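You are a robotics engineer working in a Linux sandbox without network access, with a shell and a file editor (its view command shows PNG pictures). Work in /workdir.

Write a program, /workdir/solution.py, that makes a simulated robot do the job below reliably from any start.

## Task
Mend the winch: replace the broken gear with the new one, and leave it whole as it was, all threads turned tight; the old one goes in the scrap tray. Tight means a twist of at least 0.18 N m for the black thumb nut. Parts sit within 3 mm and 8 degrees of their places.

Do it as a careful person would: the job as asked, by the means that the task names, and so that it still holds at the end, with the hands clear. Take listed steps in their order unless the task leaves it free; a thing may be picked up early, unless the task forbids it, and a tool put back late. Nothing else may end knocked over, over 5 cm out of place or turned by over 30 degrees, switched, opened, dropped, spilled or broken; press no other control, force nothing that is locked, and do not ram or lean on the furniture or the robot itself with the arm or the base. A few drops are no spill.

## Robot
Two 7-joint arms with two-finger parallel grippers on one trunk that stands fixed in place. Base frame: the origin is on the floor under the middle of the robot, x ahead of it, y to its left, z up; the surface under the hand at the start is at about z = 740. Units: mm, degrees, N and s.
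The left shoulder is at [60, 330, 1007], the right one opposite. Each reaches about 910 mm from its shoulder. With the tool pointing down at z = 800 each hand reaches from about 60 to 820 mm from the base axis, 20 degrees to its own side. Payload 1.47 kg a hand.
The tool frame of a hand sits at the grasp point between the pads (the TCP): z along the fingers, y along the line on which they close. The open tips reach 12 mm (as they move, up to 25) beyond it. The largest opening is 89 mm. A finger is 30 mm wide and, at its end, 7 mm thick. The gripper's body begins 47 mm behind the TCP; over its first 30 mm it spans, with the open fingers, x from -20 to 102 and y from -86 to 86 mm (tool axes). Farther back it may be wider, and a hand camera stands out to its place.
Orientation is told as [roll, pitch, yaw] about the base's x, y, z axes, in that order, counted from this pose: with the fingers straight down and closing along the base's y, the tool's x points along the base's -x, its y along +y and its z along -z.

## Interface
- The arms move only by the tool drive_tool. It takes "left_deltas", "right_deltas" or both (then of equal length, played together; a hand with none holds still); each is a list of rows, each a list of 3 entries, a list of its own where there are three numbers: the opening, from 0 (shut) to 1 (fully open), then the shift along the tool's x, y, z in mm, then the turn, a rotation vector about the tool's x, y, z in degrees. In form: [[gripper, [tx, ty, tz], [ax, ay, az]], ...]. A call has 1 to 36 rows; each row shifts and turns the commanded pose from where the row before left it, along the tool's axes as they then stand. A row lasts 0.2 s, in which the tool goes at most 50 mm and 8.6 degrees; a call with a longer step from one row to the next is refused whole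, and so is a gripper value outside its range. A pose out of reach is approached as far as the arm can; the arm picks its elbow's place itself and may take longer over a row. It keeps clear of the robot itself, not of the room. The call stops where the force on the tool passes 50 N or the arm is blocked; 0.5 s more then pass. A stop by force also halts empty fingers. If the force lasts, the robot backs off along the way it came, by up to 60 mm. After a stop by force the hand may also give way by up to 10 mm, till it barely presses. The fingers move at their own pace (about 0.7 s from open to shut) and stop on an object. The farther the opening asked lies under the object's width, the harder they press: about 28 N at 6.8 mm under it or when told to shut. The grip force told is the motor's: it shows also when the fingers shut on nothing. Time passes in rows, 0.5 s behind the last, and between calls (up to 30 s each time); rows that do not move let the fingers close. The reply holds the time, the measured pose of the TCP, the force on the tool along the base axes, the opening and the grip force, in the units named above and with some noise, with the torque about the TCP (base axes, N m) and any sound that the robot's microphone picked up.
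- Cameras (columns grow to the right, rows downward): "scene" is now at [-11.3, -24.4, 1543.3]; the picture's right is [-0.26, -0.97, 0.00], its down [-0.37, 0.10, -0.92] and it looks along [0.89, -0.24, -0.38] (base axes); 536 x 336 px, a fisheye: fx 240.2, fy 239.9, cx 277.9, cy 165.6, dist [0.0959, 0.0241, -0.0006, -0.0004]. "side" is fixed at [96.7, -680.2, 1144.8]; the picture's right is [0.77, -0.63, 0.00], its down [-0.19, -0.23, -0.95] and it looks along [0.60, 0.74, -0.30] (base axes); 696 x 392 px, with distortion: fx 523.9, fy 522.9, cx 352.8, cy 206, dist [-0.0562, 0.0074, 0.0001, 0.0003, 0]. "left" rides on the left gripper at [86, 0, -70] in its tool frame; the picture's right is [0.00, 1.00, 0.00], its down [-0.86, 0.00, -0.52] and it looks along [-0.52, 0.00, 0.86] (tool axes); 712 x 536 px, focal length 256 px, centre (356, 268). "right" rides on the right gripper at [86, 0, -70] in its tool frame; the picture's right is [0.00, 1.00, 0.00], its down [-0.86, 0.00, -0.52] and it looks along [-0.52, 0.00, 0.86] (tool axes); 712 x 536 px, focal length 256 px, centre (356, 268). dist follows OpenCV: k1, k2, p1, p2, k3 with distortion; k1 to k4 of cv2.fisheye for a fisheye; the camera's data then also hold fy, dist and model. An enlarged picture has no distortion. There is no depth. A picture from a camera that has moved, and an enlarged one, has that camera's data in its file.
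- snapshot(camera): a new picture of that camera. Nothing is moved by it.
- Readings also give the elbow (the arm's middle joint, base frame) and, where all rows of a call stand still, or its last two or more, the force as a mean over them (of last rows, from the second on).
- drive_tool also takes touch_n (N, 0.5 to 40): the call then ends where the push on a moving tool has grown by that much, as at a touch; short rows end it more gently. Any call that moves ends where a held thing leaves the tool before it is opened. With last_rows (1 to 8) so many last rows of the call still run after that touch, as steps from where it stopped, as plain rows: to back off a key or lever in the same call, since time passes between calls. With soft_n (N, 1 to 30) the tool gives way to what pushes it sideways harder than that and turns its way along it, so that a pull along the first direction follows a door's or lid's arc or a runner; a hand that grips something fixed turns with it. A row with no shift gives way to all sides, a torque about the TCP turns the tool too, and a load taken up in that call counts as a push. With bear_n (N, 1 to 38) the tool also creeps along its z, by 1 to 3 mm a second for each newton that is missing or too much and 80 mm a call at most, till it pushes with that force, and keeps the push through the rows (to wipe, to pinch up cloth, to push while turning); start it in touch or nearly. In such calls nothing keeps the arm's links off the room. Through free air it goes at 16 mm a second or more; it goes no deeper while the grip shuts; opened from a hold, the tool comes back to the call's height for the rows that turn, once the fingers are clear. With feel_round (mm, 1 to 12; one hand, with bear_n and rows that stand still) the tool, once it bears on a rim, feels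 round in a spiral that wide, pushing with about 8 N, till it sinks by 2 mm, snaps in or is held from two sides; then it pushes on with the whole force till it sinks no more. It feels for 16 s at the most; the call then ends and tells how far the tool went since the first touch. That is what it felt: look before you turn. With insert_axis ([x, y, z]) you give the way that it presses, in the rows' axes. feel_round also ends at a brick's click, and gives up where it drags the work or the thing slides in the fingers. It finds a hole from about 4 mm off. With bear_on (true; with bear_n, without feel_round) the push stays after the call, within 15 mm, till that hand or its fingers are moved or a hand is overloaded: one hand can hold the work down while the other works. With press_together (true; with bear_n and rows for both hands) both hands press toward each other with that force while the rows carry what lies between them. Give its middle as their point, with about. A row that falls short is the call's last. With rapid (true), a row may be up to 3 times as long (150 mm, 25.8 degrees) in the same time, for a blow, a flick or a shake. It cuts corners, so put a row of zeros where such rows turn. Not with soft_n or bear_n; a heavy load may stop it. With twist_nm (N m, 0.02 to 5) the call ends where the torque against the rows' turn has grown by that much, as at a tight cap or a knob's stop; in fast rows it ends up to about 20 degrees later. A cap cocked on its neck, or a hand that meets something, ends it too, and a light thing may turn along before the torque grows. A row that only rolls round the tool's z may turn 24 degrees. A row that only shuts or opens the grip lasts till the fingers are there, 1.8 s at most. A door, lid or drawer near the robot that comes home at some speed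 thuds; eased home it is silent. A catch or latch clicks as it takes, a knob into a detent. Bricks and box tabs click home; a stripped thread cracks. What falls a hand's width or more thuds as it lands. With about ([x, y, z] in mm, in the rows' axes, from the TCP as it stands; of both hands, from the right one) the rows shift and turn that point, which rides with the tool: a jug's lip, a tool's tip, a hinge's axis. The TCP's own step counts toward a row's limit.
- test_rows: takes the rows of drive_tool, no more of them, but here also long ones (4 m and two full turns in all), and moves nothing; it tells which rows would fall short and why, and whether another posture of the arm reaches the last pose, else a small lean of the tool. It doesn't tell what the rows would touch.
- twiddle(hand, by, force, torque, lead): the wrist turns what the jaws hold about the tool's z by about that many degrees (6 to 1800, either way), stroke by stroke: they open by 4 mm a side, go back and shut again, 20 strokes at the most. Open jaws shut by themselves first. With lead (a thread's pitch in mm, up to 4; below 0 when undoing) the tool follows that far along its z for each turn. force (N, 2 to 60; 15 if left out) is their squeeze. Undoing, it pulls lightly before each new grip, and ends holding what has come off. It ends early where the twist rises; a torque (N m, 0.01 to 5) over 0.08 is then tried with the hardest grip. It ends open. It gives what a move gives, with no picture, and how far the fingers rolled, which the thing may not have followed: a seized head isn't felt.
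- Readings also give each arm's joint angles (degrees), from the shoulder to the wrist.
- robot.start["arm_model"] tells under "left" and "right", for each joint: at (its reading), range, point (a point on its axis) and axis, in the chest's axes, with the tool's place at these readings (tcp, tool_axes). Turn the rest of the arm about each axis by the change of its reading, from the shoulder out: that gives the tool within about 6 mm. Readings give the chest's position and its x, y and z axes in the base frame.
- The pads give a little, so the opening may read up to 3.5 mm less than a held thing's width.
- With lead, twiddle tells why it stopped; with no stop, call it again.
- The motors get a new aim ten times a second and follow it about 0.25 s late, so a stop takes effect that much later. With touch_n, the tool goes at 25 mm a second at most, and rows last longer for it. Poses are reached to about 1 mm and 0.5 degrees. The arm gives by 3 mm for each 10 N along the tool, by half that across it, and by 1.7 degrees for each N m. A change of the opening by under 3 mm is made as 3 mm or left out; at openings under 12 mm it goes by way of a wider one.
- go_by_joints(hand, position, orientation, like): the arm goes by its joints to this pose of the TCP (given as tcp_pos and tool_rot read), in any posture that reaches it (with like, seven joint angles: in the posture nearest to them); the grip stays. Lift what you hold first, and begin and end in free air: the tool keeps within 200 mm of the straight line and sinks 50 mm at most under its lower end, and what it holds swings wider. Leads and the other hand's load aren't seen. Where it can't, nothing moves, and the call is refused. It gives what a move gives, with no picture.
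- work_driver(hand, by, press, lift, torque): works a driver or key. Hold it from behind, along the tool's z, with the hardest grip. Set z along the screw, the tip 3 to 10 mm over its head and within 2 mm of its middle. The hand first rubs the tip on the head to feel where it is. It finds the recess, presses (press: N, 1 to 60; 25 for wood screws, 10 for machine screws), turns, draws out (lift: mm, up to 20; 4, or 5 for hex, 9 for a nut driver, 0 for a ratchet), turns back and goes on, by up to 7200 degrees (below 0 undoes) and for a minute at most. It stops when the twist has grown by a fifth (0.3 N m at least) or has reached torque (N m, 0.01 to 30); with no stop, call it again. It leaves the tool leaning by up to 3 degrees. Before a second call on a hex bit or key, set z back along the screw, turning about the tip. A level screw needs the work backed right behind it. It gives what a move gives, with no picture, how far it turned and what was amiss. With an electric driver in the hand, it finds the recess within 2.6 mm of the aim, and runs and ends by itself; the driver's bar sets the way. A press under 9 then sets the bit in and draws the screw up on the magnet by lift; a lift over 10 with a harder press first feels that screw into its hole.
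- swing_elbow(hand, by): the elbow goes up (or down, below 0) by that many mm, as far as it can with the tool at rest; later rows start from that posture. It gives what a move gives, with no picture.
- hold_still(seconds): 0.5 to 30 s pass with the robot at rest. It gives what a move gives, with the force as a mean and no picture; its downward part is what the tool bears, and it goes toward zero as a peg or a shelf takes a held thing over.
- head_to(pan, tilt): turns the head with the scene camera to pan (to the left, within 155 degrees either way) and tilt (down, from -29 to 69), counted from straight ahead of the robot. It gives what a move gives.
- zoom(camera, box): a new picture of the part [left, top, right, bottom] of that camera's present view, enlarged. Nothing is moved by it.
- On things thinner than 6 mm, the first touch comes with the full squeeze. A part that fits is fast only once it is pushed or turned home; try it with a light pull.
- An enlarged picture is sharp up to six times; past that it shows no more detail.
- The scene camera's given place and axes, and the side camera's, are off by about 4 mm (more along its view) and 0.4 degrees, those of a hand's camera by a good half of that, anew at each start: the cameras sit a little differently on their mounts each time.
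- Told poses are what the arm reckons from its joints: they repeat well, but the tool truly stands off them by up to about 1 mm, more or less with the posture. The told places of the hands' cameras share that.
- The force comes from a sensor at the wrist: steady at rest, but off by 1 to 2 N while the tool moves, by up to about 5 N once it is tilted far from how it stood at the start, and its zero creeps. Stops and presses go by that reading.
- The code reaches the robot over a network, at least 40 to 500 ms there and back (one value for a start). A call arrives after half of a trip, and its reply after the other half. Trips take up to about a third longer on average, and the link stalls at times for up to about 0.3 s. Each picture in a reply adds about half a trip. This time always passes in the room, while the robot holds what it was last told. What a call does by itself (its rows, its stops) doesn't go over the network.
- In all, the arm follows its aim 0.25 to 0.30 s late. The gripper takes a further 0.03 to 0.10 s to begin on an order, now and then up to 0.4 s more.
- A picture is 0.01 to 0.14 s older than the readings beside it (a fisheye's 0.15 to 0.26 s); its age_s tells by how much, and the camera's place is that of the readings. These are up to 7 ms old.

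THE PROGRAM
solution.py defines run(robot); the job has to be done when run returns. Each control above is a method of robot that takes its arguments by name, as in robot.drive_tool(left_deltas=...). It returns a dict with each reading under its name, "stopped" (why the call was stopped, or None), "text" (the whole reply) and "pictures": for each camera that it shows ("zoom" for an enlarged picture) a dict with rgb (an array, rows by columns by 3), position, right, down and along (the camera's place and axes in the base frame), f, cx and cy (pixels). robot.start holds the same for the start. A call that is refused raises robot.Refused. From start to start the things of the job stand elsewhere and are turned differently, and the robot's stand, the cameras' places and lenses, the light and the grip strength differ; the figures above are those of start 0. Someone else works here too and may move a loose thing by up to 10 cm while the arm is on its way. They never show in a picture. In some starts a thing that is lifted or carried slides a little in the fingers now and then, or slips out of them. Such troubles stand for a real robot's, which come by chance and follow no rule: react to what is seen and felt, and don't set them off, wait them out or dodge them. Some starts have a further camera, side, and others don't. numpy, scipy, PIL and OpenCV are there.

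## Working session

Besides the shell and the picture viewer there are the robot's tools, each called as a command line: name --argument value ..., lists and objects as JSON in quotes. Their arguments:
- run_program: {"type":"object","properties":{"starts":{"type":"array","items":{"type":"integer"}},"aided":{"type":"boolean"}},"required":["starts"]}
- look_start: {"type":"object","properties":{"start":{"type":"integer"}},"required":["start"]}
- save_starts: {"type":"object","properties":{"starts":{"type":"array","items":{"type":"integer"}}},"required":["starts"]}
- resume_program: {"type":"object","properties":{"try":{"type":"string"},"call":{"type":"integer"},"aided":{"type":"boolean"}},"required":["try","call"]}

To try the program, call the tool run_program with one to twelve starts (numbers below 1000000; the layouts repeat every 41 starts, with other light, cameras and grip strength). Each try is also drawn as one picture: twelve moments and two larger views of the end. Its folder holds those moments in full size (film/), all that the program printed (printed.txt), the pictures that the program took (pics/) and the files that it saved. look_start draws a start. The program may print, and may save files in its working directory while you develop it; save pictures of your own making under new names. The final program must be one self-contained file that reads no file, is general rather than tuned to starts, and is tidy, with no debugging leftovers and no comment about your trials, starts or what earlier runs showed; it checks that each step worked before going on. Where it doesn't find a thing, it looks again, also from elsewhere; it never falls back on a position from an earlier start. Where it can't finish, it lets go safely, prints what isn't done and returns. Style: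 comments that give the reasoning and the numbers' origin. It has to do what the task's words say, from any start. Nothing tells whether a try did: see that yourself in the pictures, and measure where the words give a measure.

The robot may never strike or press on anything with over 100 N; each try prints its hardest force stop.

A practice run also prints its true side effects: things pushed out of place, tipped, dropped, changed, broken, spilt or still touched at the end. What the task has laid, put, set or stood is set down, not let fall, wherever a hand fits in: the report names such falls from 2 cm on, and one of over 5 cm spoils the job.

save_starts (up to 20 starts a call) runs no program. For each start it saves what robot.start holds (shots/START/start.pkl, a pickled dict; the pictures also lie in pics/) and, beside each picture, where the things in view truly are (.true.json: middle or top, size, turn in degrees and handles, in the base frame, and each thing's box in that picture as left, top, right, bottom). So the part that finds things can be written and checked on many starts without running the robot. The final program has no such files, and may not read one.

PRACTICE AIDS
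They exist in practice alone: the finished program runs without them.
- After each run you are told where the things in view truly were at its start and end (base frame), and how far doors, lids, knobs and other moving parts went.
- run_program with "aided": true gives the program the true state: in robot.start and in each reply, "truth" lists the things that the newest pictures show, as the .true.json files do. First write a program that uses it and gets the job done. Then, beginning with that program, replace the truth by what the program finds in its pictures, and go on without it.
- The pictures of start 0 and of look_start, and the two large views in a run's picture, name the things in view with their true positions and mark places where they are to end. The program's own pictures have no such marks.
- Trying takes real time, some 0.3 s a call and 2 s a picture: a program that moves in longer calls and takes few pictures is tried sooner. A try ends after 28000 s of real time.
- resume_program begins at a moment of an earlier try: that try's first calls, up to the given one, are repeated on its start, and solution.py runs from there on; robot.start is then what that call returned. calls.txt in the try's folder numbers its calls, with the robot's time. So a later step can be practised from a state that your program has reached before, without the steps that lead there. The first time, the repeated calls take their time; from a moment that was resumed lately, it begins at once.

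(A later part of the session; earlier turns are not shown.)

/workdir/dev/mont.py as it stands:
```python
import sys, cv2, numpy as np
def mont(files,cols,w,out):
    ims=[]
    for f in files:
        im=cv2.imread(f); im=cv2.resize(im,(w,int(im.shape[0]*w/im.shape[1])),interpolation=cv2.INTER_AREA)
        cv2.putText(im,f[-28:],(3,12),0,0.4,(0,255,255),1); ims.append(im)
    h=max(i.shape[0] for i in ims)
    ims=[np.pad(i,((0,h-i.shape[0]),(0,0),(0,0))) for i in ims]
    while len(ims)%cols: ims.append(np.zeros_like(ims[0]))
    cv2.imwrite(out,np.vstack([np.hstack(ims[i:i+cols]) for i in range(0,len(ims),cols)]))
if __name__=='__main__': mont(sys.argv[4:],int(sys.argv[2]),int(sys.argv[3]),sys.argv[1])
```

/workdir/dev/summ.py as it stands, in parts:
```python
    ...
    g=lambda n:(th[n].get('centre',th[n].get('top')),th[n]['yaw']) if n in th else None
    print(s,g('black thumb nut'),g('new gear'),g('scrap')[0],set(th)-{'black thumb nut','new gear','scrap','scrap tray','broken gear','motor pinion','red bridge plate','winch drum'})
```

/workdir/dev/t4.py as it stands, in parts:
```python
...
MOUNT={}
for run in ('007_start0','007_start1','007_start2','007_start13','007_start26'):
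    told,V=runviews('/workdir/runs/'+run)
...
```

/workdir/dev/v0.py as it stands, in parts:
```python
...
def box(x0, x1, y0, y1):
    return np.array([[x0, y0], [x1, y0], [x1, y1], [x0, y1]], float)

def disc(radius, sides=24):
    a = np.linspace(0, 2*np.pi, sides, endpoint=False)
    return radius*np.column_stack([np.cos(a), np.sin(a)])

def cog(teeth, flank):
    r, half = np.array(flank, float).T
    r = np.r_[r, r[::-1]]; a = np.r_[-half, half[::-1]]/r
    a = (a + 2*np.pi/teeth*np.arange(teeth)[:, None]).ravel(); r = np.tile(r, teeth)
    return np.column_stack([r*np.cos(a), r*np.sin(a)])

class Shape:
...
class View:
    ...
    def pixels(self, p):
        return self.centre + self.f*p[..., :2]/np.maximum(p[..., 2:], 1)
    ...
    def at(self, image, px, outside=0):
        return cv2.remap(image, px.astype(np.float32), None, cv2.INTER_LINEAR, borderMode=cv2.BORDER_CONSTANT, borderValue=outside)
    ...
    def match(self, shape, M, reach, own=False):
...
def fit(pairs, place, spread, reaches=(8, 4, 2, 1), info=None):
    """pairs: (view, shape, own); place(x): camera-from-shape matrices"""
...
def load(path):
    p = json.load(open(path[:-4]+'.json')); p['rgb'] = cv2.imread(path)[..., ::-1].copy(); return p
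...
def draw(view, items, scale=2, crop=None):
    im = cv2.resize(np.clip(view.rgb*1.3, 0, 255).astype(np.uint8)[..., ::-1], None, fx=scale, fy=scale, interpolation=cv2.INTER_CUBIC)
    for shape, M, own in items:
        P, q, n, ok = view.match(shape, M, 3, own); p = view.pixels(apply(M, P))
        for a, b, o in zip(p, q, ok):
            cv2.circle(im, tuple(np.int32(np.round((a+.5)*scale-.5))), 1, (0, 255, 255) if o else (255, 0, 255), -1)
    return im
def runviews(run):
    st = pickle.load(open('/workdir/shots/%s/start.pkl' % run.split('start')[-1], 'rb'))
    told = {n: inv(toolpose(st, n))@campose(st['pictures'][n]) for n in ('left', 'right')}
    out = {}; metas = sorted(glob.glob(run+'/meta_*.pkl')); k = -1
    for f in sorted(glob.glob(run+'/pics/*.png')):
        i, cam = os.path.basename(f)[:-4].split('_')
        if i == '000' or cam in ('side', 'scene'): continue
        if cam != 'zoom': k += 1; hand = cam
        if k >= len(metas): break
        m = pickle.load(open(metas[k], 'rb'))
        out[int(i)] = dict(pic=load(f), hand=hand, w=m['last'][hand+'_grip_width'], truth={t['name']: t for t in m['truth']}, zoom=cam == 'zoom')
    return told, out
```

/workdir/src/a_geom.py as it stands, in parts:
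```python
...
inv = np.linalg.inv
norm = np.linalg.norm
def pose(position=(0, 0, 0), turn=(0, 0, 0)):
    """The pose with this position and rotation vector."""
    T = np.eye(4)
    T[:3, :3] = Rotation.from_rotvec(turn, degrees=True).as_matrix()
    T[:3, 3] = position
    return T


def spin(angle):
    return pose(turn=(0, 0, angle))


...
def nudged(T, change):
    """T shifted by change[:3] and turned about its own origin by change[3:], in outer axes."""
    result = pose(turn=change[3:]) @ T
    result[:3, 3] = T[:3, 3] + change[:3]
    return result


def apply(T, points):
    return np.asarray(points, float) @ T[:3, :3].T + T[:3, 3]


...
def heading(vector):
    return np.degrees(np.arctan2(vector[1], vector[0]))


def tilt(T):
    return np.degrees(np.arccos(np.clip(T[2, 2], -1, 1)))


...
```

View /workdir/dev/m.png

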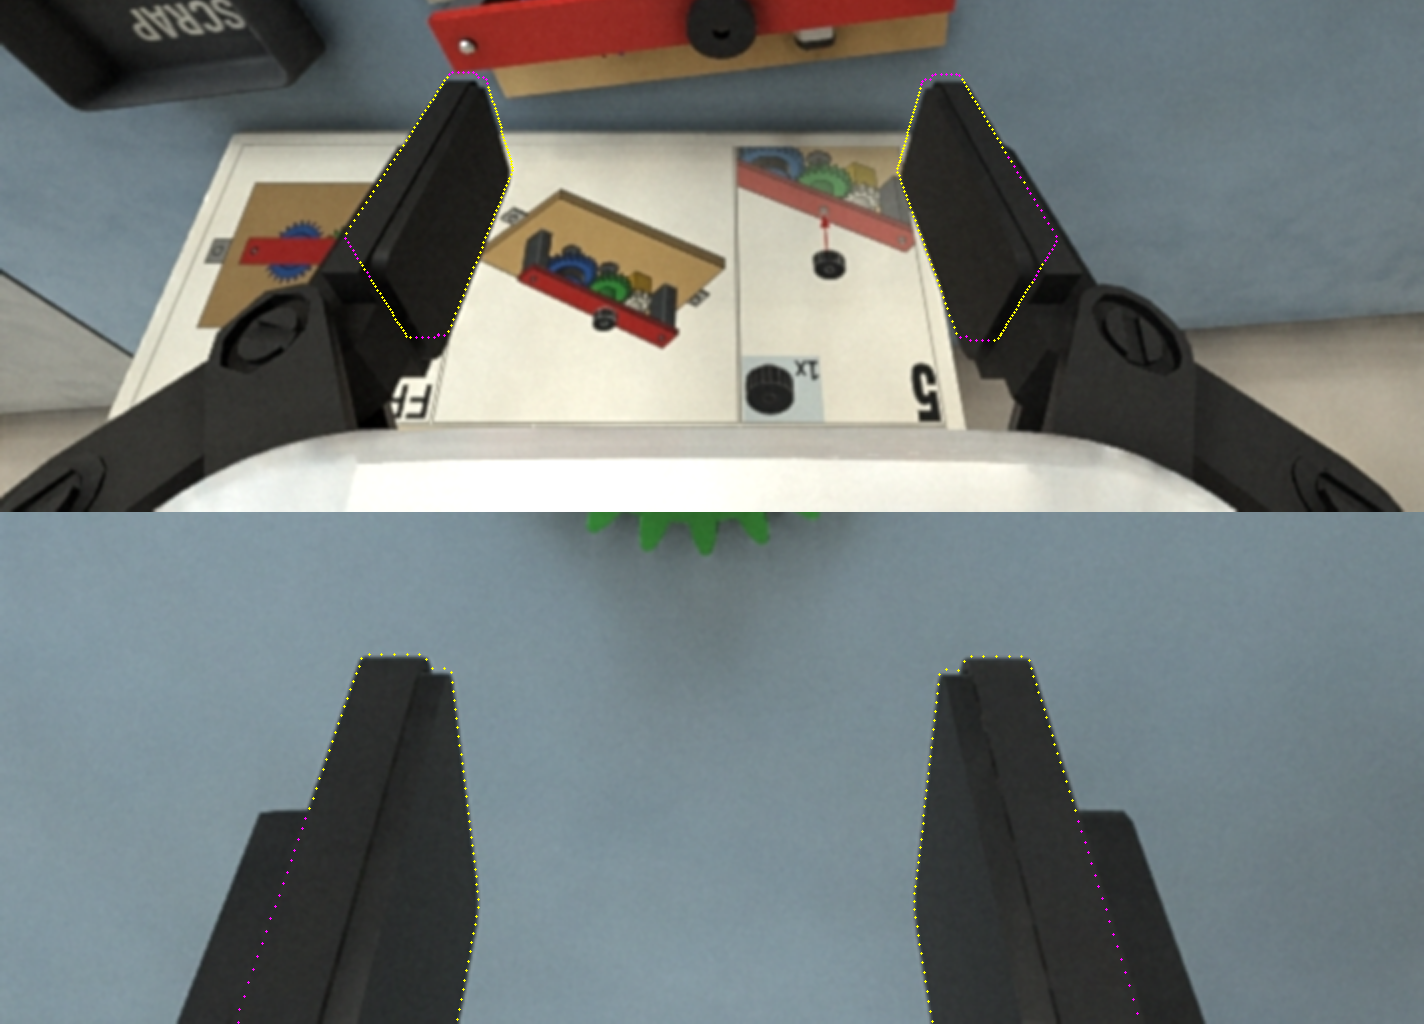

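```bash
cd /workdir/dev; cat > t5.py <<'EOF'
from v0 import *
from scipy.optimize import least_squares
np.set_printoptions(precision=2, suppress=True, linewidth=200)
N=np.eye(4); N[:3]=np.column_stack([[0,1,0],[-.8560,0,-.5170],[-.5170,0,.8560],[85.6,0,-70.3]])
MOUNT=pickle.load(open('mounts.pkl','rb'))
def gear(c,N_,p,hub=True):
    r=1.25*N_
    pr=[(cog(N_,[(r+p[0],p[1]),(r,p[2]),(r+p[3],p[4])]),0,p[5])]
    if hub: pr.append((disc(p[6]),p[5],22))
    return Shape(c,*pr,spacing=2.5)
def dims(make,p0,items,spread,free):
    p=np.array(p0,float); poses=[T for v,T in items]
    for it in range(4):
        S=make(p); data=[]
        for k,(v,_) in enumerate(items):
            best=None
            for ph in ((0,6,12,18,24) if it==0 else (0,)):
                T0=poses[k]@spin(ph); x,q=fit([(v,S,False)],lambda x:[inv(v.camera)@nudged(T0,x)],spread,reaches=(3,2,1,.5))
                if best is None or q>best[0]: best=(q,nudged(T0,x))
            poses[k]=best[1]; P,q,n,ok=v.match(S,inv(v.camera)@poses[k],3)
            idx=[np.argmin(norm(S.points-a,axis=1)) for a in P[ok]]; data.append((v,idx,q[ok],n[ok],best[0]))
        def res(z):
            pp=p.copy(); pp[free]=z[:len(free)]; S2=make(pp); out=[]
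            if len(S2.points)!=len(S.points): S2=S
            for k,(v,idx,q,n,_) in enumerate(data):
                x=z[len(free)+6*k:][:6]; out+=[((v.pixels(apply(inv(v.camera)@nudged(poses[k],x),S2.points[idx]))-q)*n).sum(1),x/np.maximum(spread,1e-3)]
            return np.concatenate(out)
        z=least_squares(res,np.r_[p[free],np.zeros(6*len(items))],loss='soft_l1',f_scale=.5,diff_step=None).x; p[free]=z[:len(free)]
    print(p,[round(d[4],2) for d in data]); 
    for T in poses: print('   ',T[:3,3],round(heading(T[:,0]),1),round(tilt(T),1))
    return [draw(v,[(make(p),inv(v.camera)@T,False)],1) for (v,_),T in zip(items,poses)]
told,V=runviews('/workdir/runs/007_start0'); m=MOUNT['007_start0'][1]
vw=lambda i:View(V[i]['pic'],N,m,V[i]['w'])
def tr(i,name,h): t=V[i]['truth'][name]; print(i,name,t['centre'],t['yaw']); return pose(np.array(t['centre'])-[1,.5,h],(0,0,t['yaw']))
ims=dims(lambda p:gear('green',20,p),[-3.1,2.1,1.7,2.5,.6,8,10],[(vw(i),tr(i,'new gear',11)) for i in (129,134,163)],[2,2,.2,1,1,9],[0,1,2,3,4,5,6])
ims+=dims(lambda p:gear('blue',24,p,False),[-3.1,2.1,1.7,2.5,.6,8,10],[(vw(i),tr(i,'winch drum',11)) for i in (138,163)],[2,2,.2,1,1,9],[0,1,2,3,4])[:1]
ims+=dims(lambda p:gear('pale',12,p),[-3.1,2.1,1.7,2.2,.6,8,8],[(vw(i),tr(i,'motor pinion',11)) for i in (138,163)],[2,2,.2,1,1,9],[0,1,2,3,4,6])[:1]
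ims+=dims(lambda p:Shape('black',(disc(p[0]),0,p[1]),spacing=2.5),[13,12.6],[(vw(i),tr(i,'black thumb nut',6.3)) for i in (185,86,179,3)],[2,2,.2,.1,.1,0],[0,1])[:1]
cv2.imwrite('m.png',np.vstack([np.hstack(ims[:3]),np.hstack(ims[3:])]))
EOF
time python3 t5.py
```

```text
129 new gear [663.0, 308.0, 751.0] 4.0
134 new gear [662.0, 309.0, 831.0] 4.0
163 new gear [646.0, 0.0, 784.0] 1.0
[-3.17  1.98  1.64  2.45  0.61  7.63  9.82] [np.float64(0.94), np.float64(1.0), np.float64(0.87)]
    [662.43 307.2  739.78] 4.2 0.4
    [661.8  308.75 819.87] 3.6 0.2
    [645.09  -0.2  773.05] 19.3 0.1
138 winch drum [646.0, -55.0, 784.0] -90.0
163 winch drum [646.0, -55.0, 784.0] -90.0
[-3.16  1.94  1.54  2.4   0.66  8.   10.  ] [np.float64(0.49), np.float64(0.71)]
    [645.05 -56.05 772.94] -82.4 0.4
    [645.05 -56.17 773.05] -67.6 0.2
138 motor pinion [646.0, 41.0, 784.0] -90.0
163 motor pinion [646.0, 41.0, 784.0] -91.0
[-3.25  1.98  1.46  2.42  0.61  8.    8.07] [np.float64(0.9), np.float64(0.77)]
    [644.81  40.04 773.05] -75.0 0.4
    [644.86  40.45 773.09] -76.3 0.3
185 black thumb nut [386.0, 1.0, 822.0] 132.0
86 black thumb nut [386.0, 0.0, 746.0] 145.0
179 black thumb nut [386.0, 0.0, 746.0] 145.0
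3 black thumb nut [646.0, 0.0, 808.0] -90.0
[13.29  9.59] [np.float64(0.93), np.float64(1.0), np.float64(1.0), np.float64(1.0)]
    [387.75   0.02 815.76] 132.0 0.0
    [387.6   -0.75 739.72] 151.0 0.0
    [386.99  -0.82 739.71] 163.0 0.0
    [647.58  -0.91 801.73] -84.0 0.0
real	0m11.495s
user	0m13.325s
sys	0m0.166s
```

View /workdir/dev/m.png

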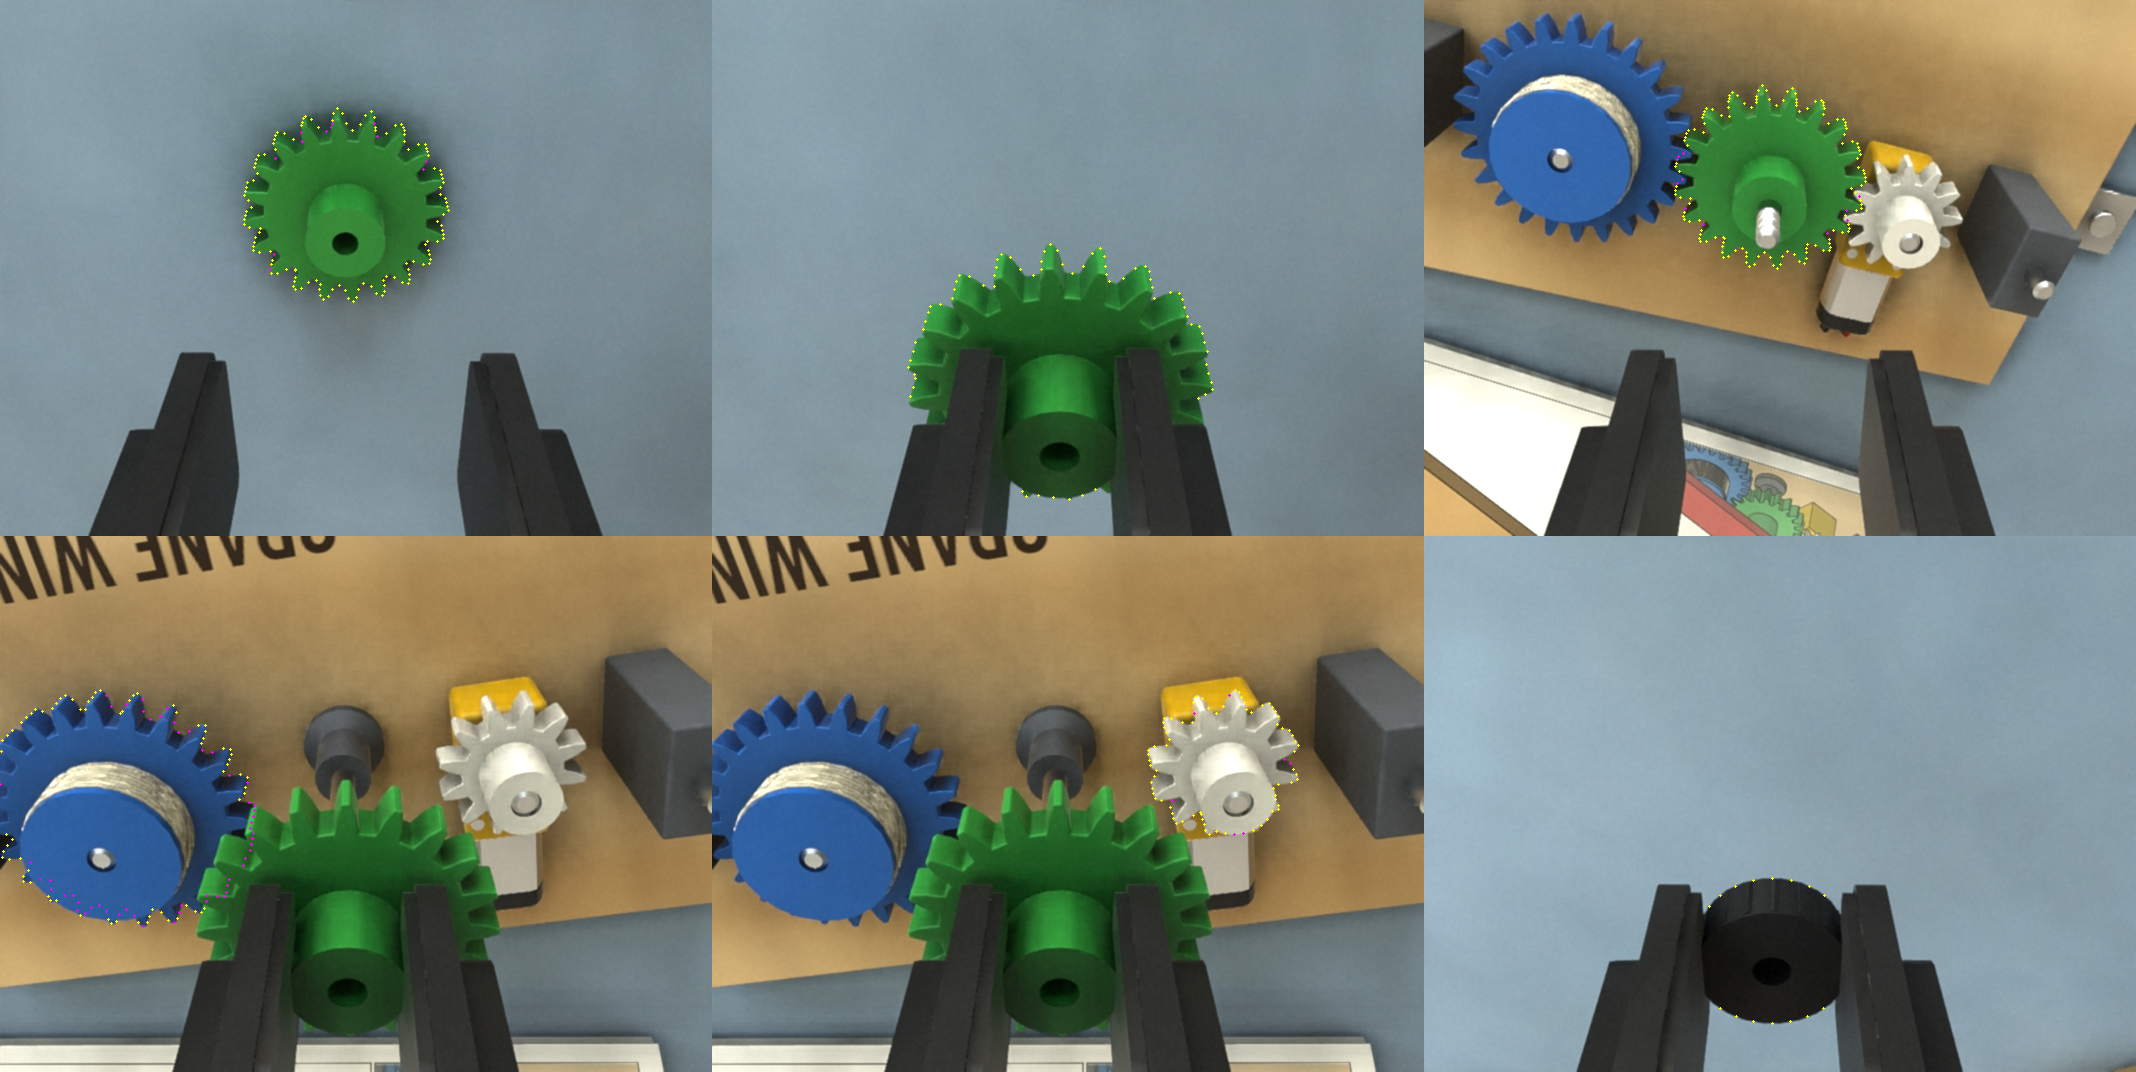

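```bash
cd /workdir; python3 dev/mont.py dev/m.png 4 500 runs/003_start0/pics/*_zoom.png runs/005_start0/pics/{057,069,070,078,089,100,101,104}_zoom.png; python3 - <<'EOF'
import cv2,numpy as np
im=cv2.imread('/workdir/dev/m.png').astype(np.float32); cv2.imwrite('/workdir/dev/m.png',np.clip(255*(im/230)**0.65,0,255).astype(np.uint8))
EOF
```

```text
(no output)
```

View /workdir/dev/m.png

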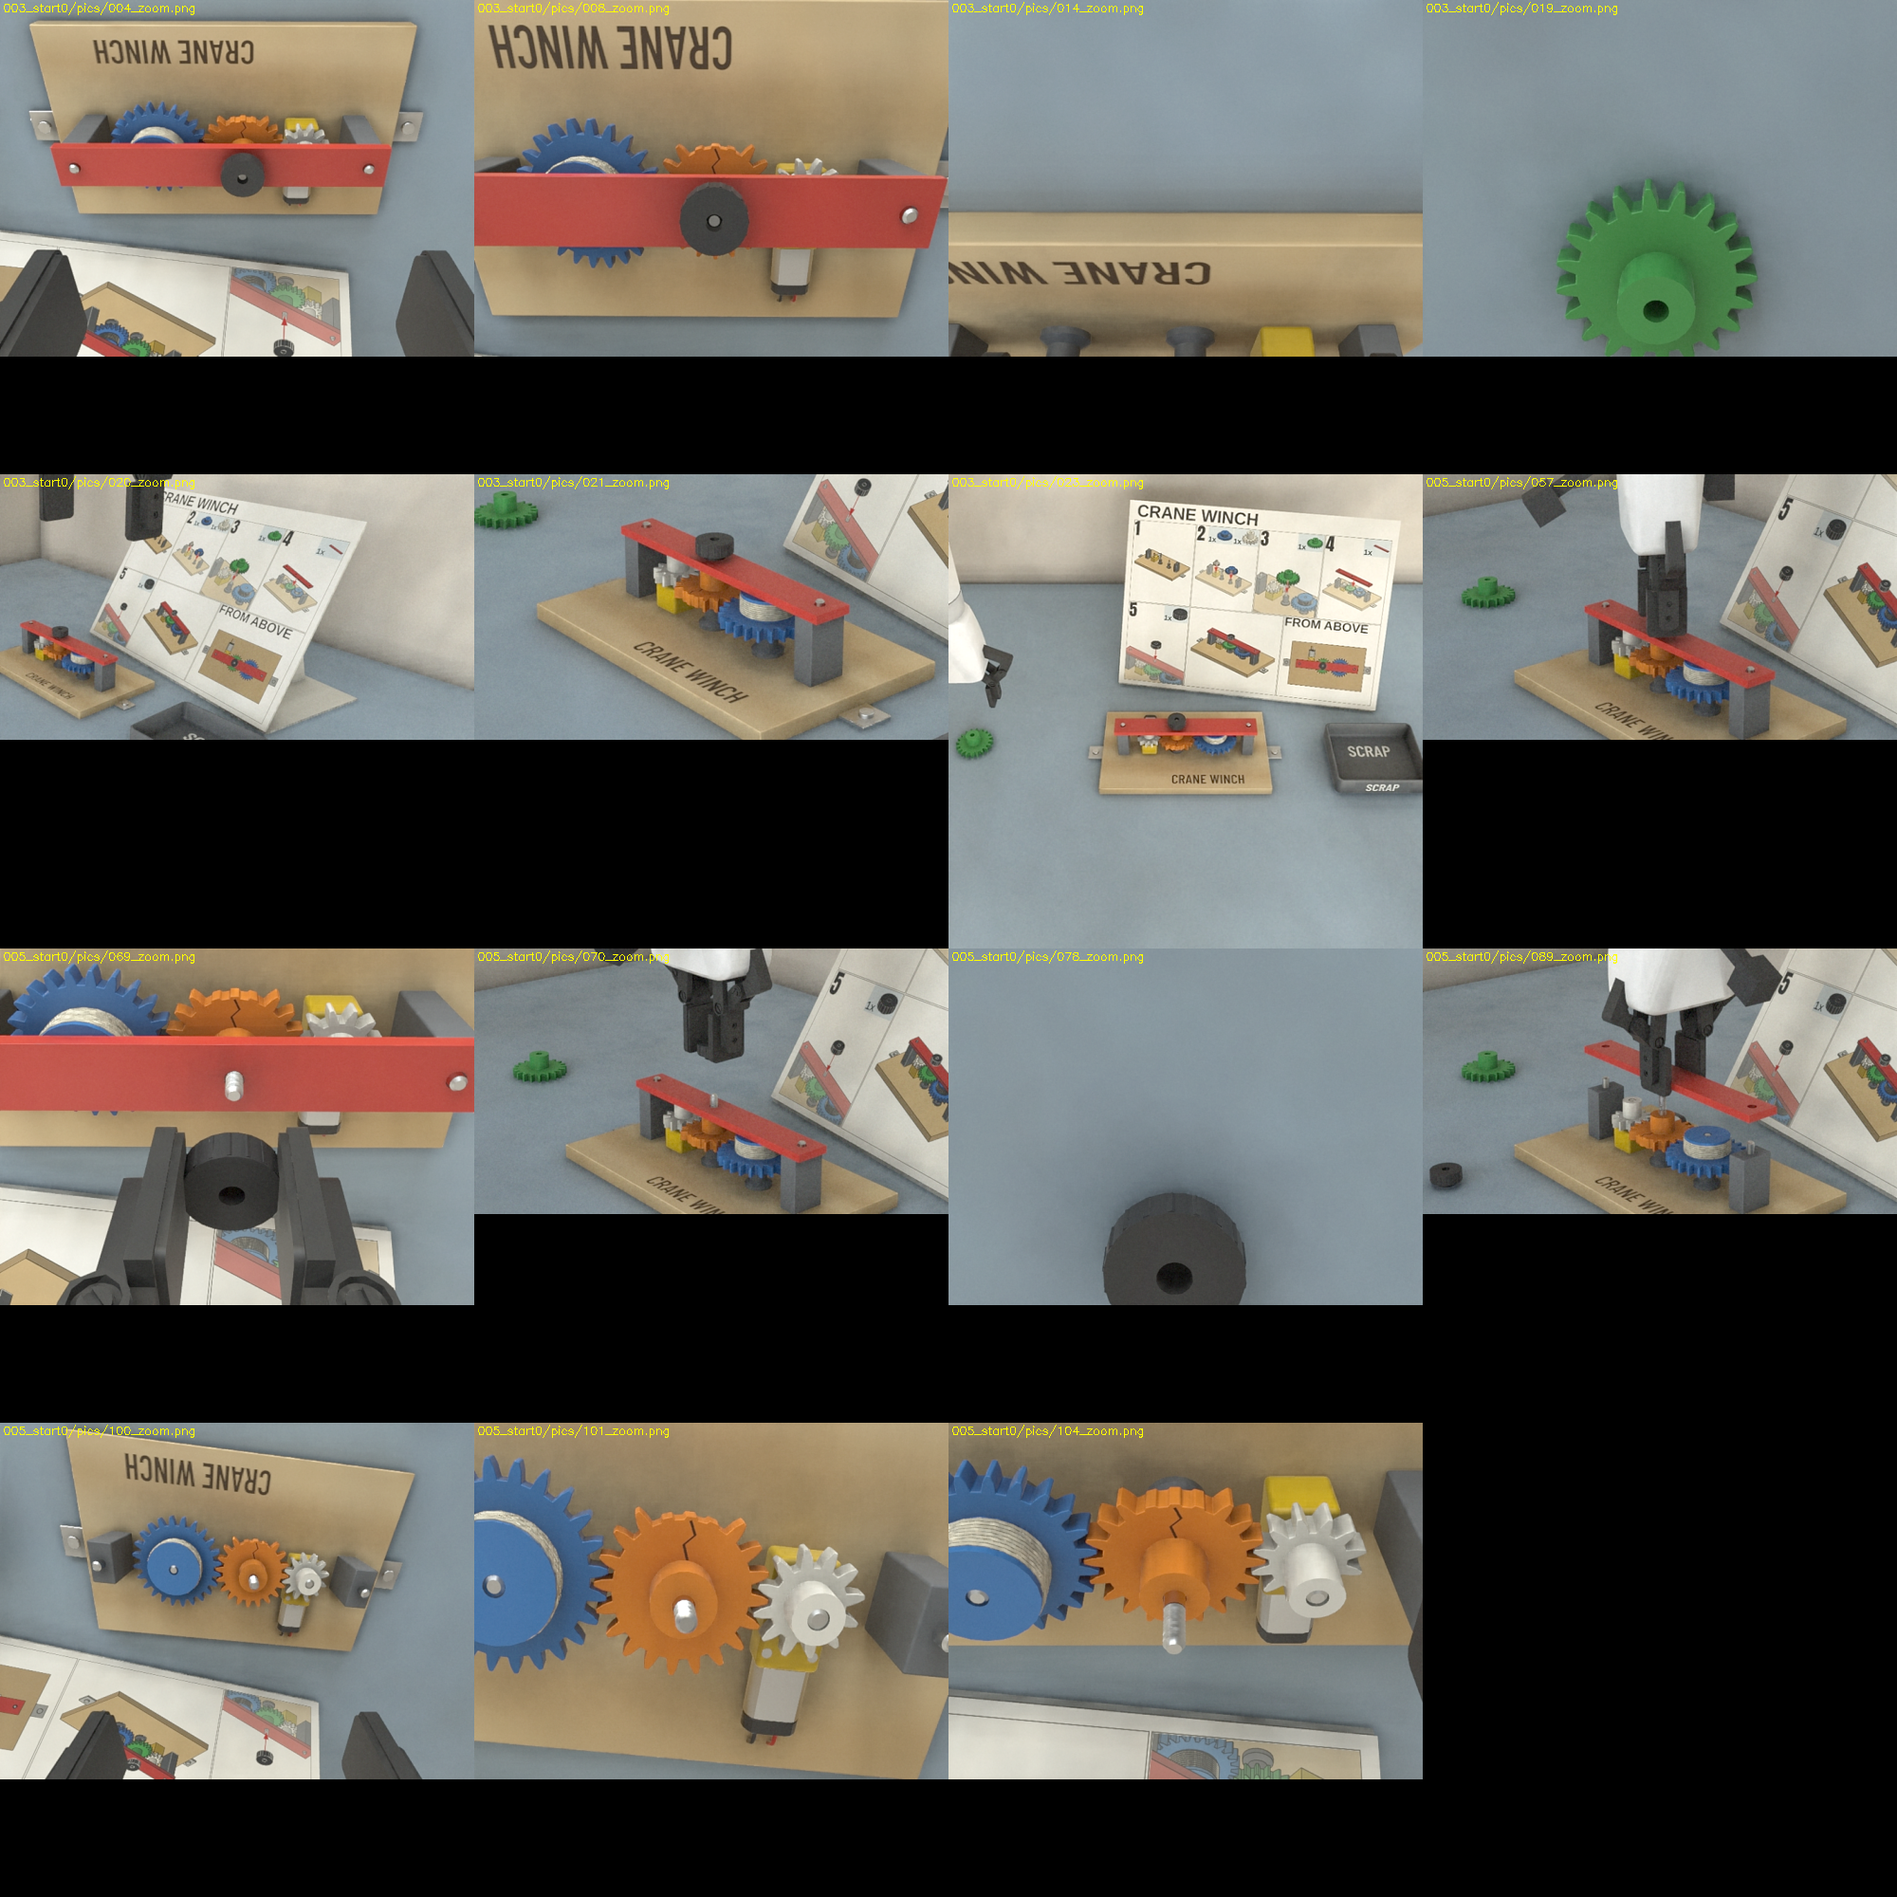

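```bash
cd /workdir/dev; cat > t6.py <<'EOF'
from v0 import *
from scipy.optimize import least_squares
np.set_printoptions(precision=2, suppress=True, linewidth=200)
N=np.eye(4); N[:3]=np.column_stack([[0,1,0],[-.8560,0,-.5170],[-.5170,0,.8560],[85.6,0,-70.3]])
MOUNT=pickle.load(open('mounts.pkl','rb'))
nut=Shape('black',(disc(13.2),0,10),spacing=1.5)
for run,ids in (('007_start0',(86,89,102,165,177,179)),('007_start13',(92,94,108,171,183,185))):
    told,V=runviews('/workdir/runs/'+run); m=MOUNT[run][1]
    vs=[View(V[i]['pic'],N,m,V[i]['w']) for i in ids]
    c=V[ids[0]]['truth']['black thumb nut']['centre']; T=pose((c[0],c[1],743))
    x,q=fit([(v,nut,False) for v in vs],lambda x:[inv(v.camera)@pose(x[:3])@T@np.diag([1+x[3]/13.2,1+x[3]/13.2,1+x[4]/10,1]) for v in vs],[3,3,3,1,2],reaches=(4,2,1,1))
    print(run,c,x[:3]+T[:3,3],'r',13.2+x[3],'h',10+x[4],q)
# plate holes from in-hand picture
told,V=runviews('/workdir/runs/007_start0'); m=MOUNT['007_start0'][1]
plate = Shape('red', (box(-14,14,-116,90),0,6), spacing=2)
v=View(V[97]['pic'],N,m,27.9); t=V[97]['truth']['red bridge plate']; T=pose(np.array(t['centre'])+[0,13,-3])
x,q=fit([(v,plate,False)],lambda x:[inv(v.camera)@nudged(T,x)],[3,3,3,2,2,2],reaches=(6,3,1,1)); T=nudged(T,x); print(t,x,q)
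def bird(v,T,z,xs,ys):
    X,Y=np.meshgrid(xs,ys); return v.at(v.rgb,v.pixels(apply(inv(v.camera)@T,np.stack([X,Y,0*X+z],-1)))).transpose(1,0,2)
ys=np.arange(-140,115,.125); ims=[bird(v,T,6,np.arange(-16,16,.125),ys)]
board = Shape('wood', (box(-74.8,74.8,-135,109.5),0,12), spacing=4)
for i,z in((89,62),(107,56),(107,65),(107,12)):
    d=V[i]; v=View(d['pic'],N,m if d['hand']=='left' else N,d['w']); W=pose((646,0,740))
    x,q=fit([(v,board,False)],lambda x:[inv(v.camera)@nudged(W,x)],[3,3,3,.2,.2,.3],reaches=(8,4,1,1)); ims.append(bird(v,nudged(W,x),z,np.arange(-20,20,.125),ys))
im=np.ascontiguousarray(np.clip(np.vstack(ims)*1.4,0,255).astype(np.uint8)[...,::-1])
for y in range(-130,115,10):
    u=int((y+140)*8); cv2.line(im,(u,0),(u,im.shape[0]),(0,255,255),1); cv2.putText(im,str(y),(u+2,12),0,.45,(255,255,255))
cv2.imwrite('m.png',im)
EOF
time python3 t6.py
```

```text
007_start0 [386.0, 0.0, 746.0] [385.36  -0.26 743.92] r 13.066457402421312 h 8.721103284004446 1.0
007_start13 [436.0, 100.0, 746.0] [436.51 100.29 743.85] r 13.077329095708114 h 8.947444074259796 0.9895104895104895
{'name': 'red bridge plate', 'centre': [496.0, 0.0, 826.0], 'size': [206.0, 28.0, 6.0], 'yaw': -90.0, 'tilt': 0, 'foot_top_z': [823.0, 829.0]} [-1.27 -0.38 -1.02 -0.06 -0.02 -0.07] 0.9256756756756757
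real	0m2.306s
user	0m2.275s
sys	0m0.225s
```

View /workdir/dev/m.png

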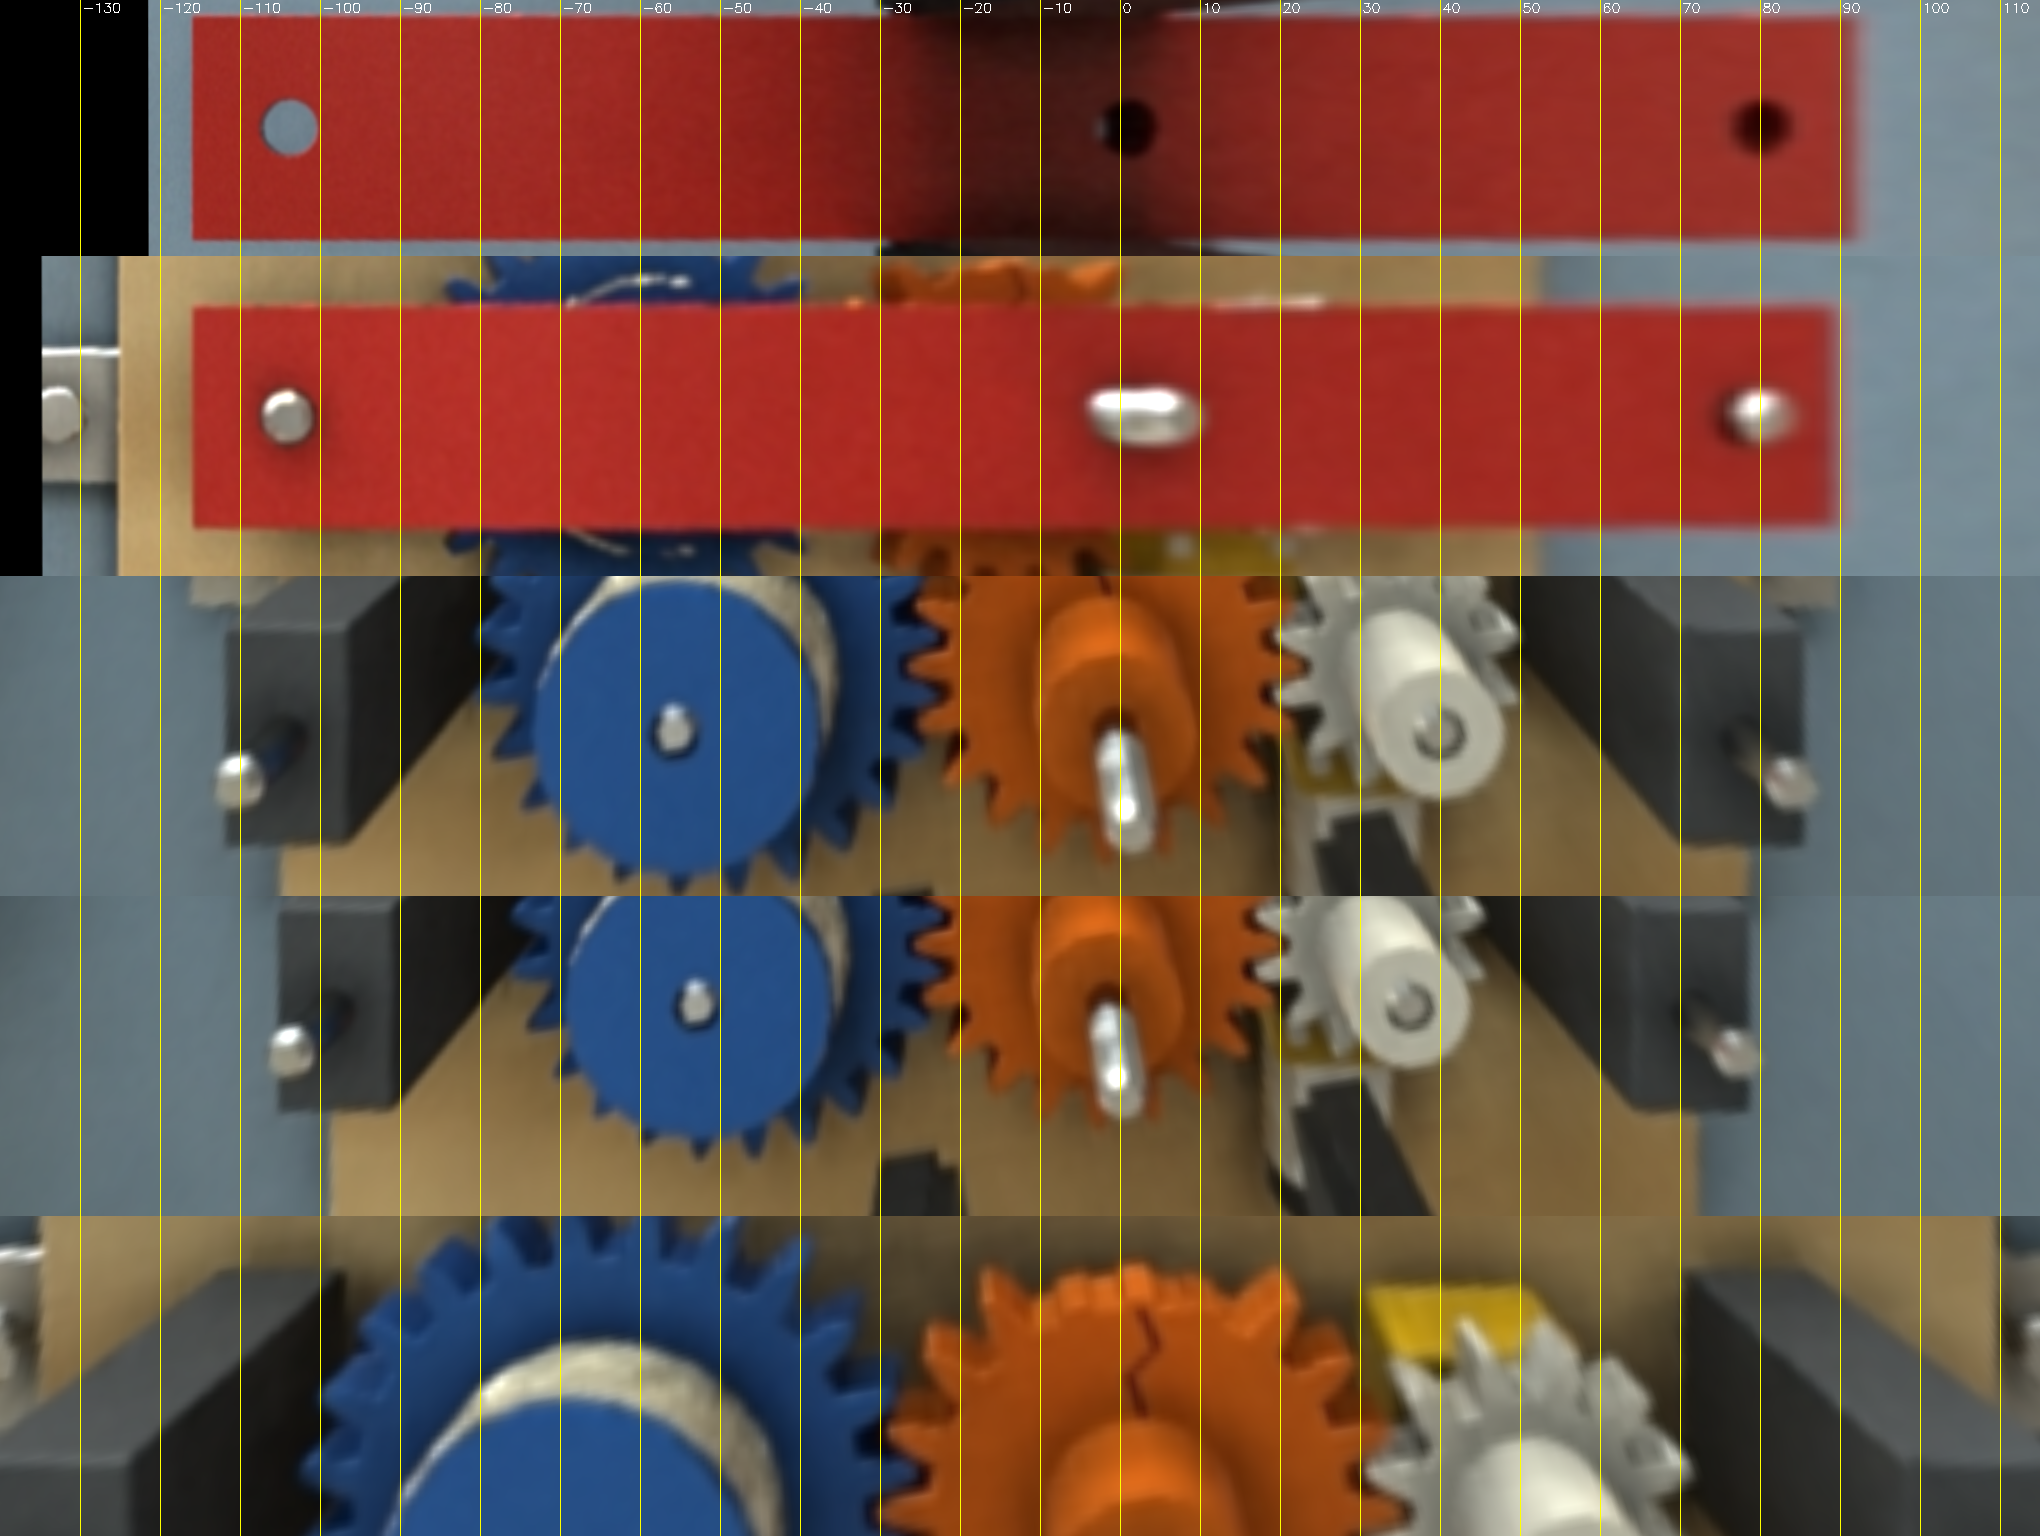

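```bash
cd /workdir/dev; cat > t7.py <<'EOF'
from v0 import *
np.set_printoptions(precision=1, suppress=True, linewidth=200)
N=np.eye(4); N[:3]=np.column_stack([[0,1,0],[-.8560,0,-.5170],[-.5170,0,.8560],[85.6,0,-70.3]])
ims=[]
for s in range(30):
    st = pickle.load(open('/workdir/shots/%s/start.pkl' % s, 'rb'))
    th={t['name']:t for n in('left','right','scene') for t in json.load(open(f'/workdir/shots/{s}/pics/000_{n}.true.json'))['things']}
    S=np.array(th['black thumb nut']['centre']); g=np.array(th['new gear']['centre'])
    X,Y=np.meshgrid(S[0]+np.arange(350,-400,-3.),S[1]+np.arange(450,-480,-3.),indexing='ij'); acc=0;wt=1e-6
    for n in('left','right'):
        v=View(st['pictures'][n],N,N,89); px=v.pixels(apply(inv(v.camera),np.stack([X,Y,0*X+740],-1)))
        w=(v.at(v.hidden,px,1)==0)[...,None]*(1 if n=='left' else .01); acc=acc+w*v.at(v.rgb,px); wt=wt+w
    im=np.ascontiguousarray(np.clip(acc/wt*1.3,0,255).astype(np.uint8)[...,::-1]); cv2.putText(im,f'{s} S{S[:2].astype(int)} g{(g-S)[:2].astype(int)}',(2,240),0,.45,(0,255,255)); ims.append(im)
cv2.imwrite('m.png',np.vstack([np.hstack(ims[i:i+6]) for i in range(0,30,6)]))
EOF
time python3 t7.py
```

```text
real	0m0.841s
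user	0m0.934s
sys	0m0.079s
```

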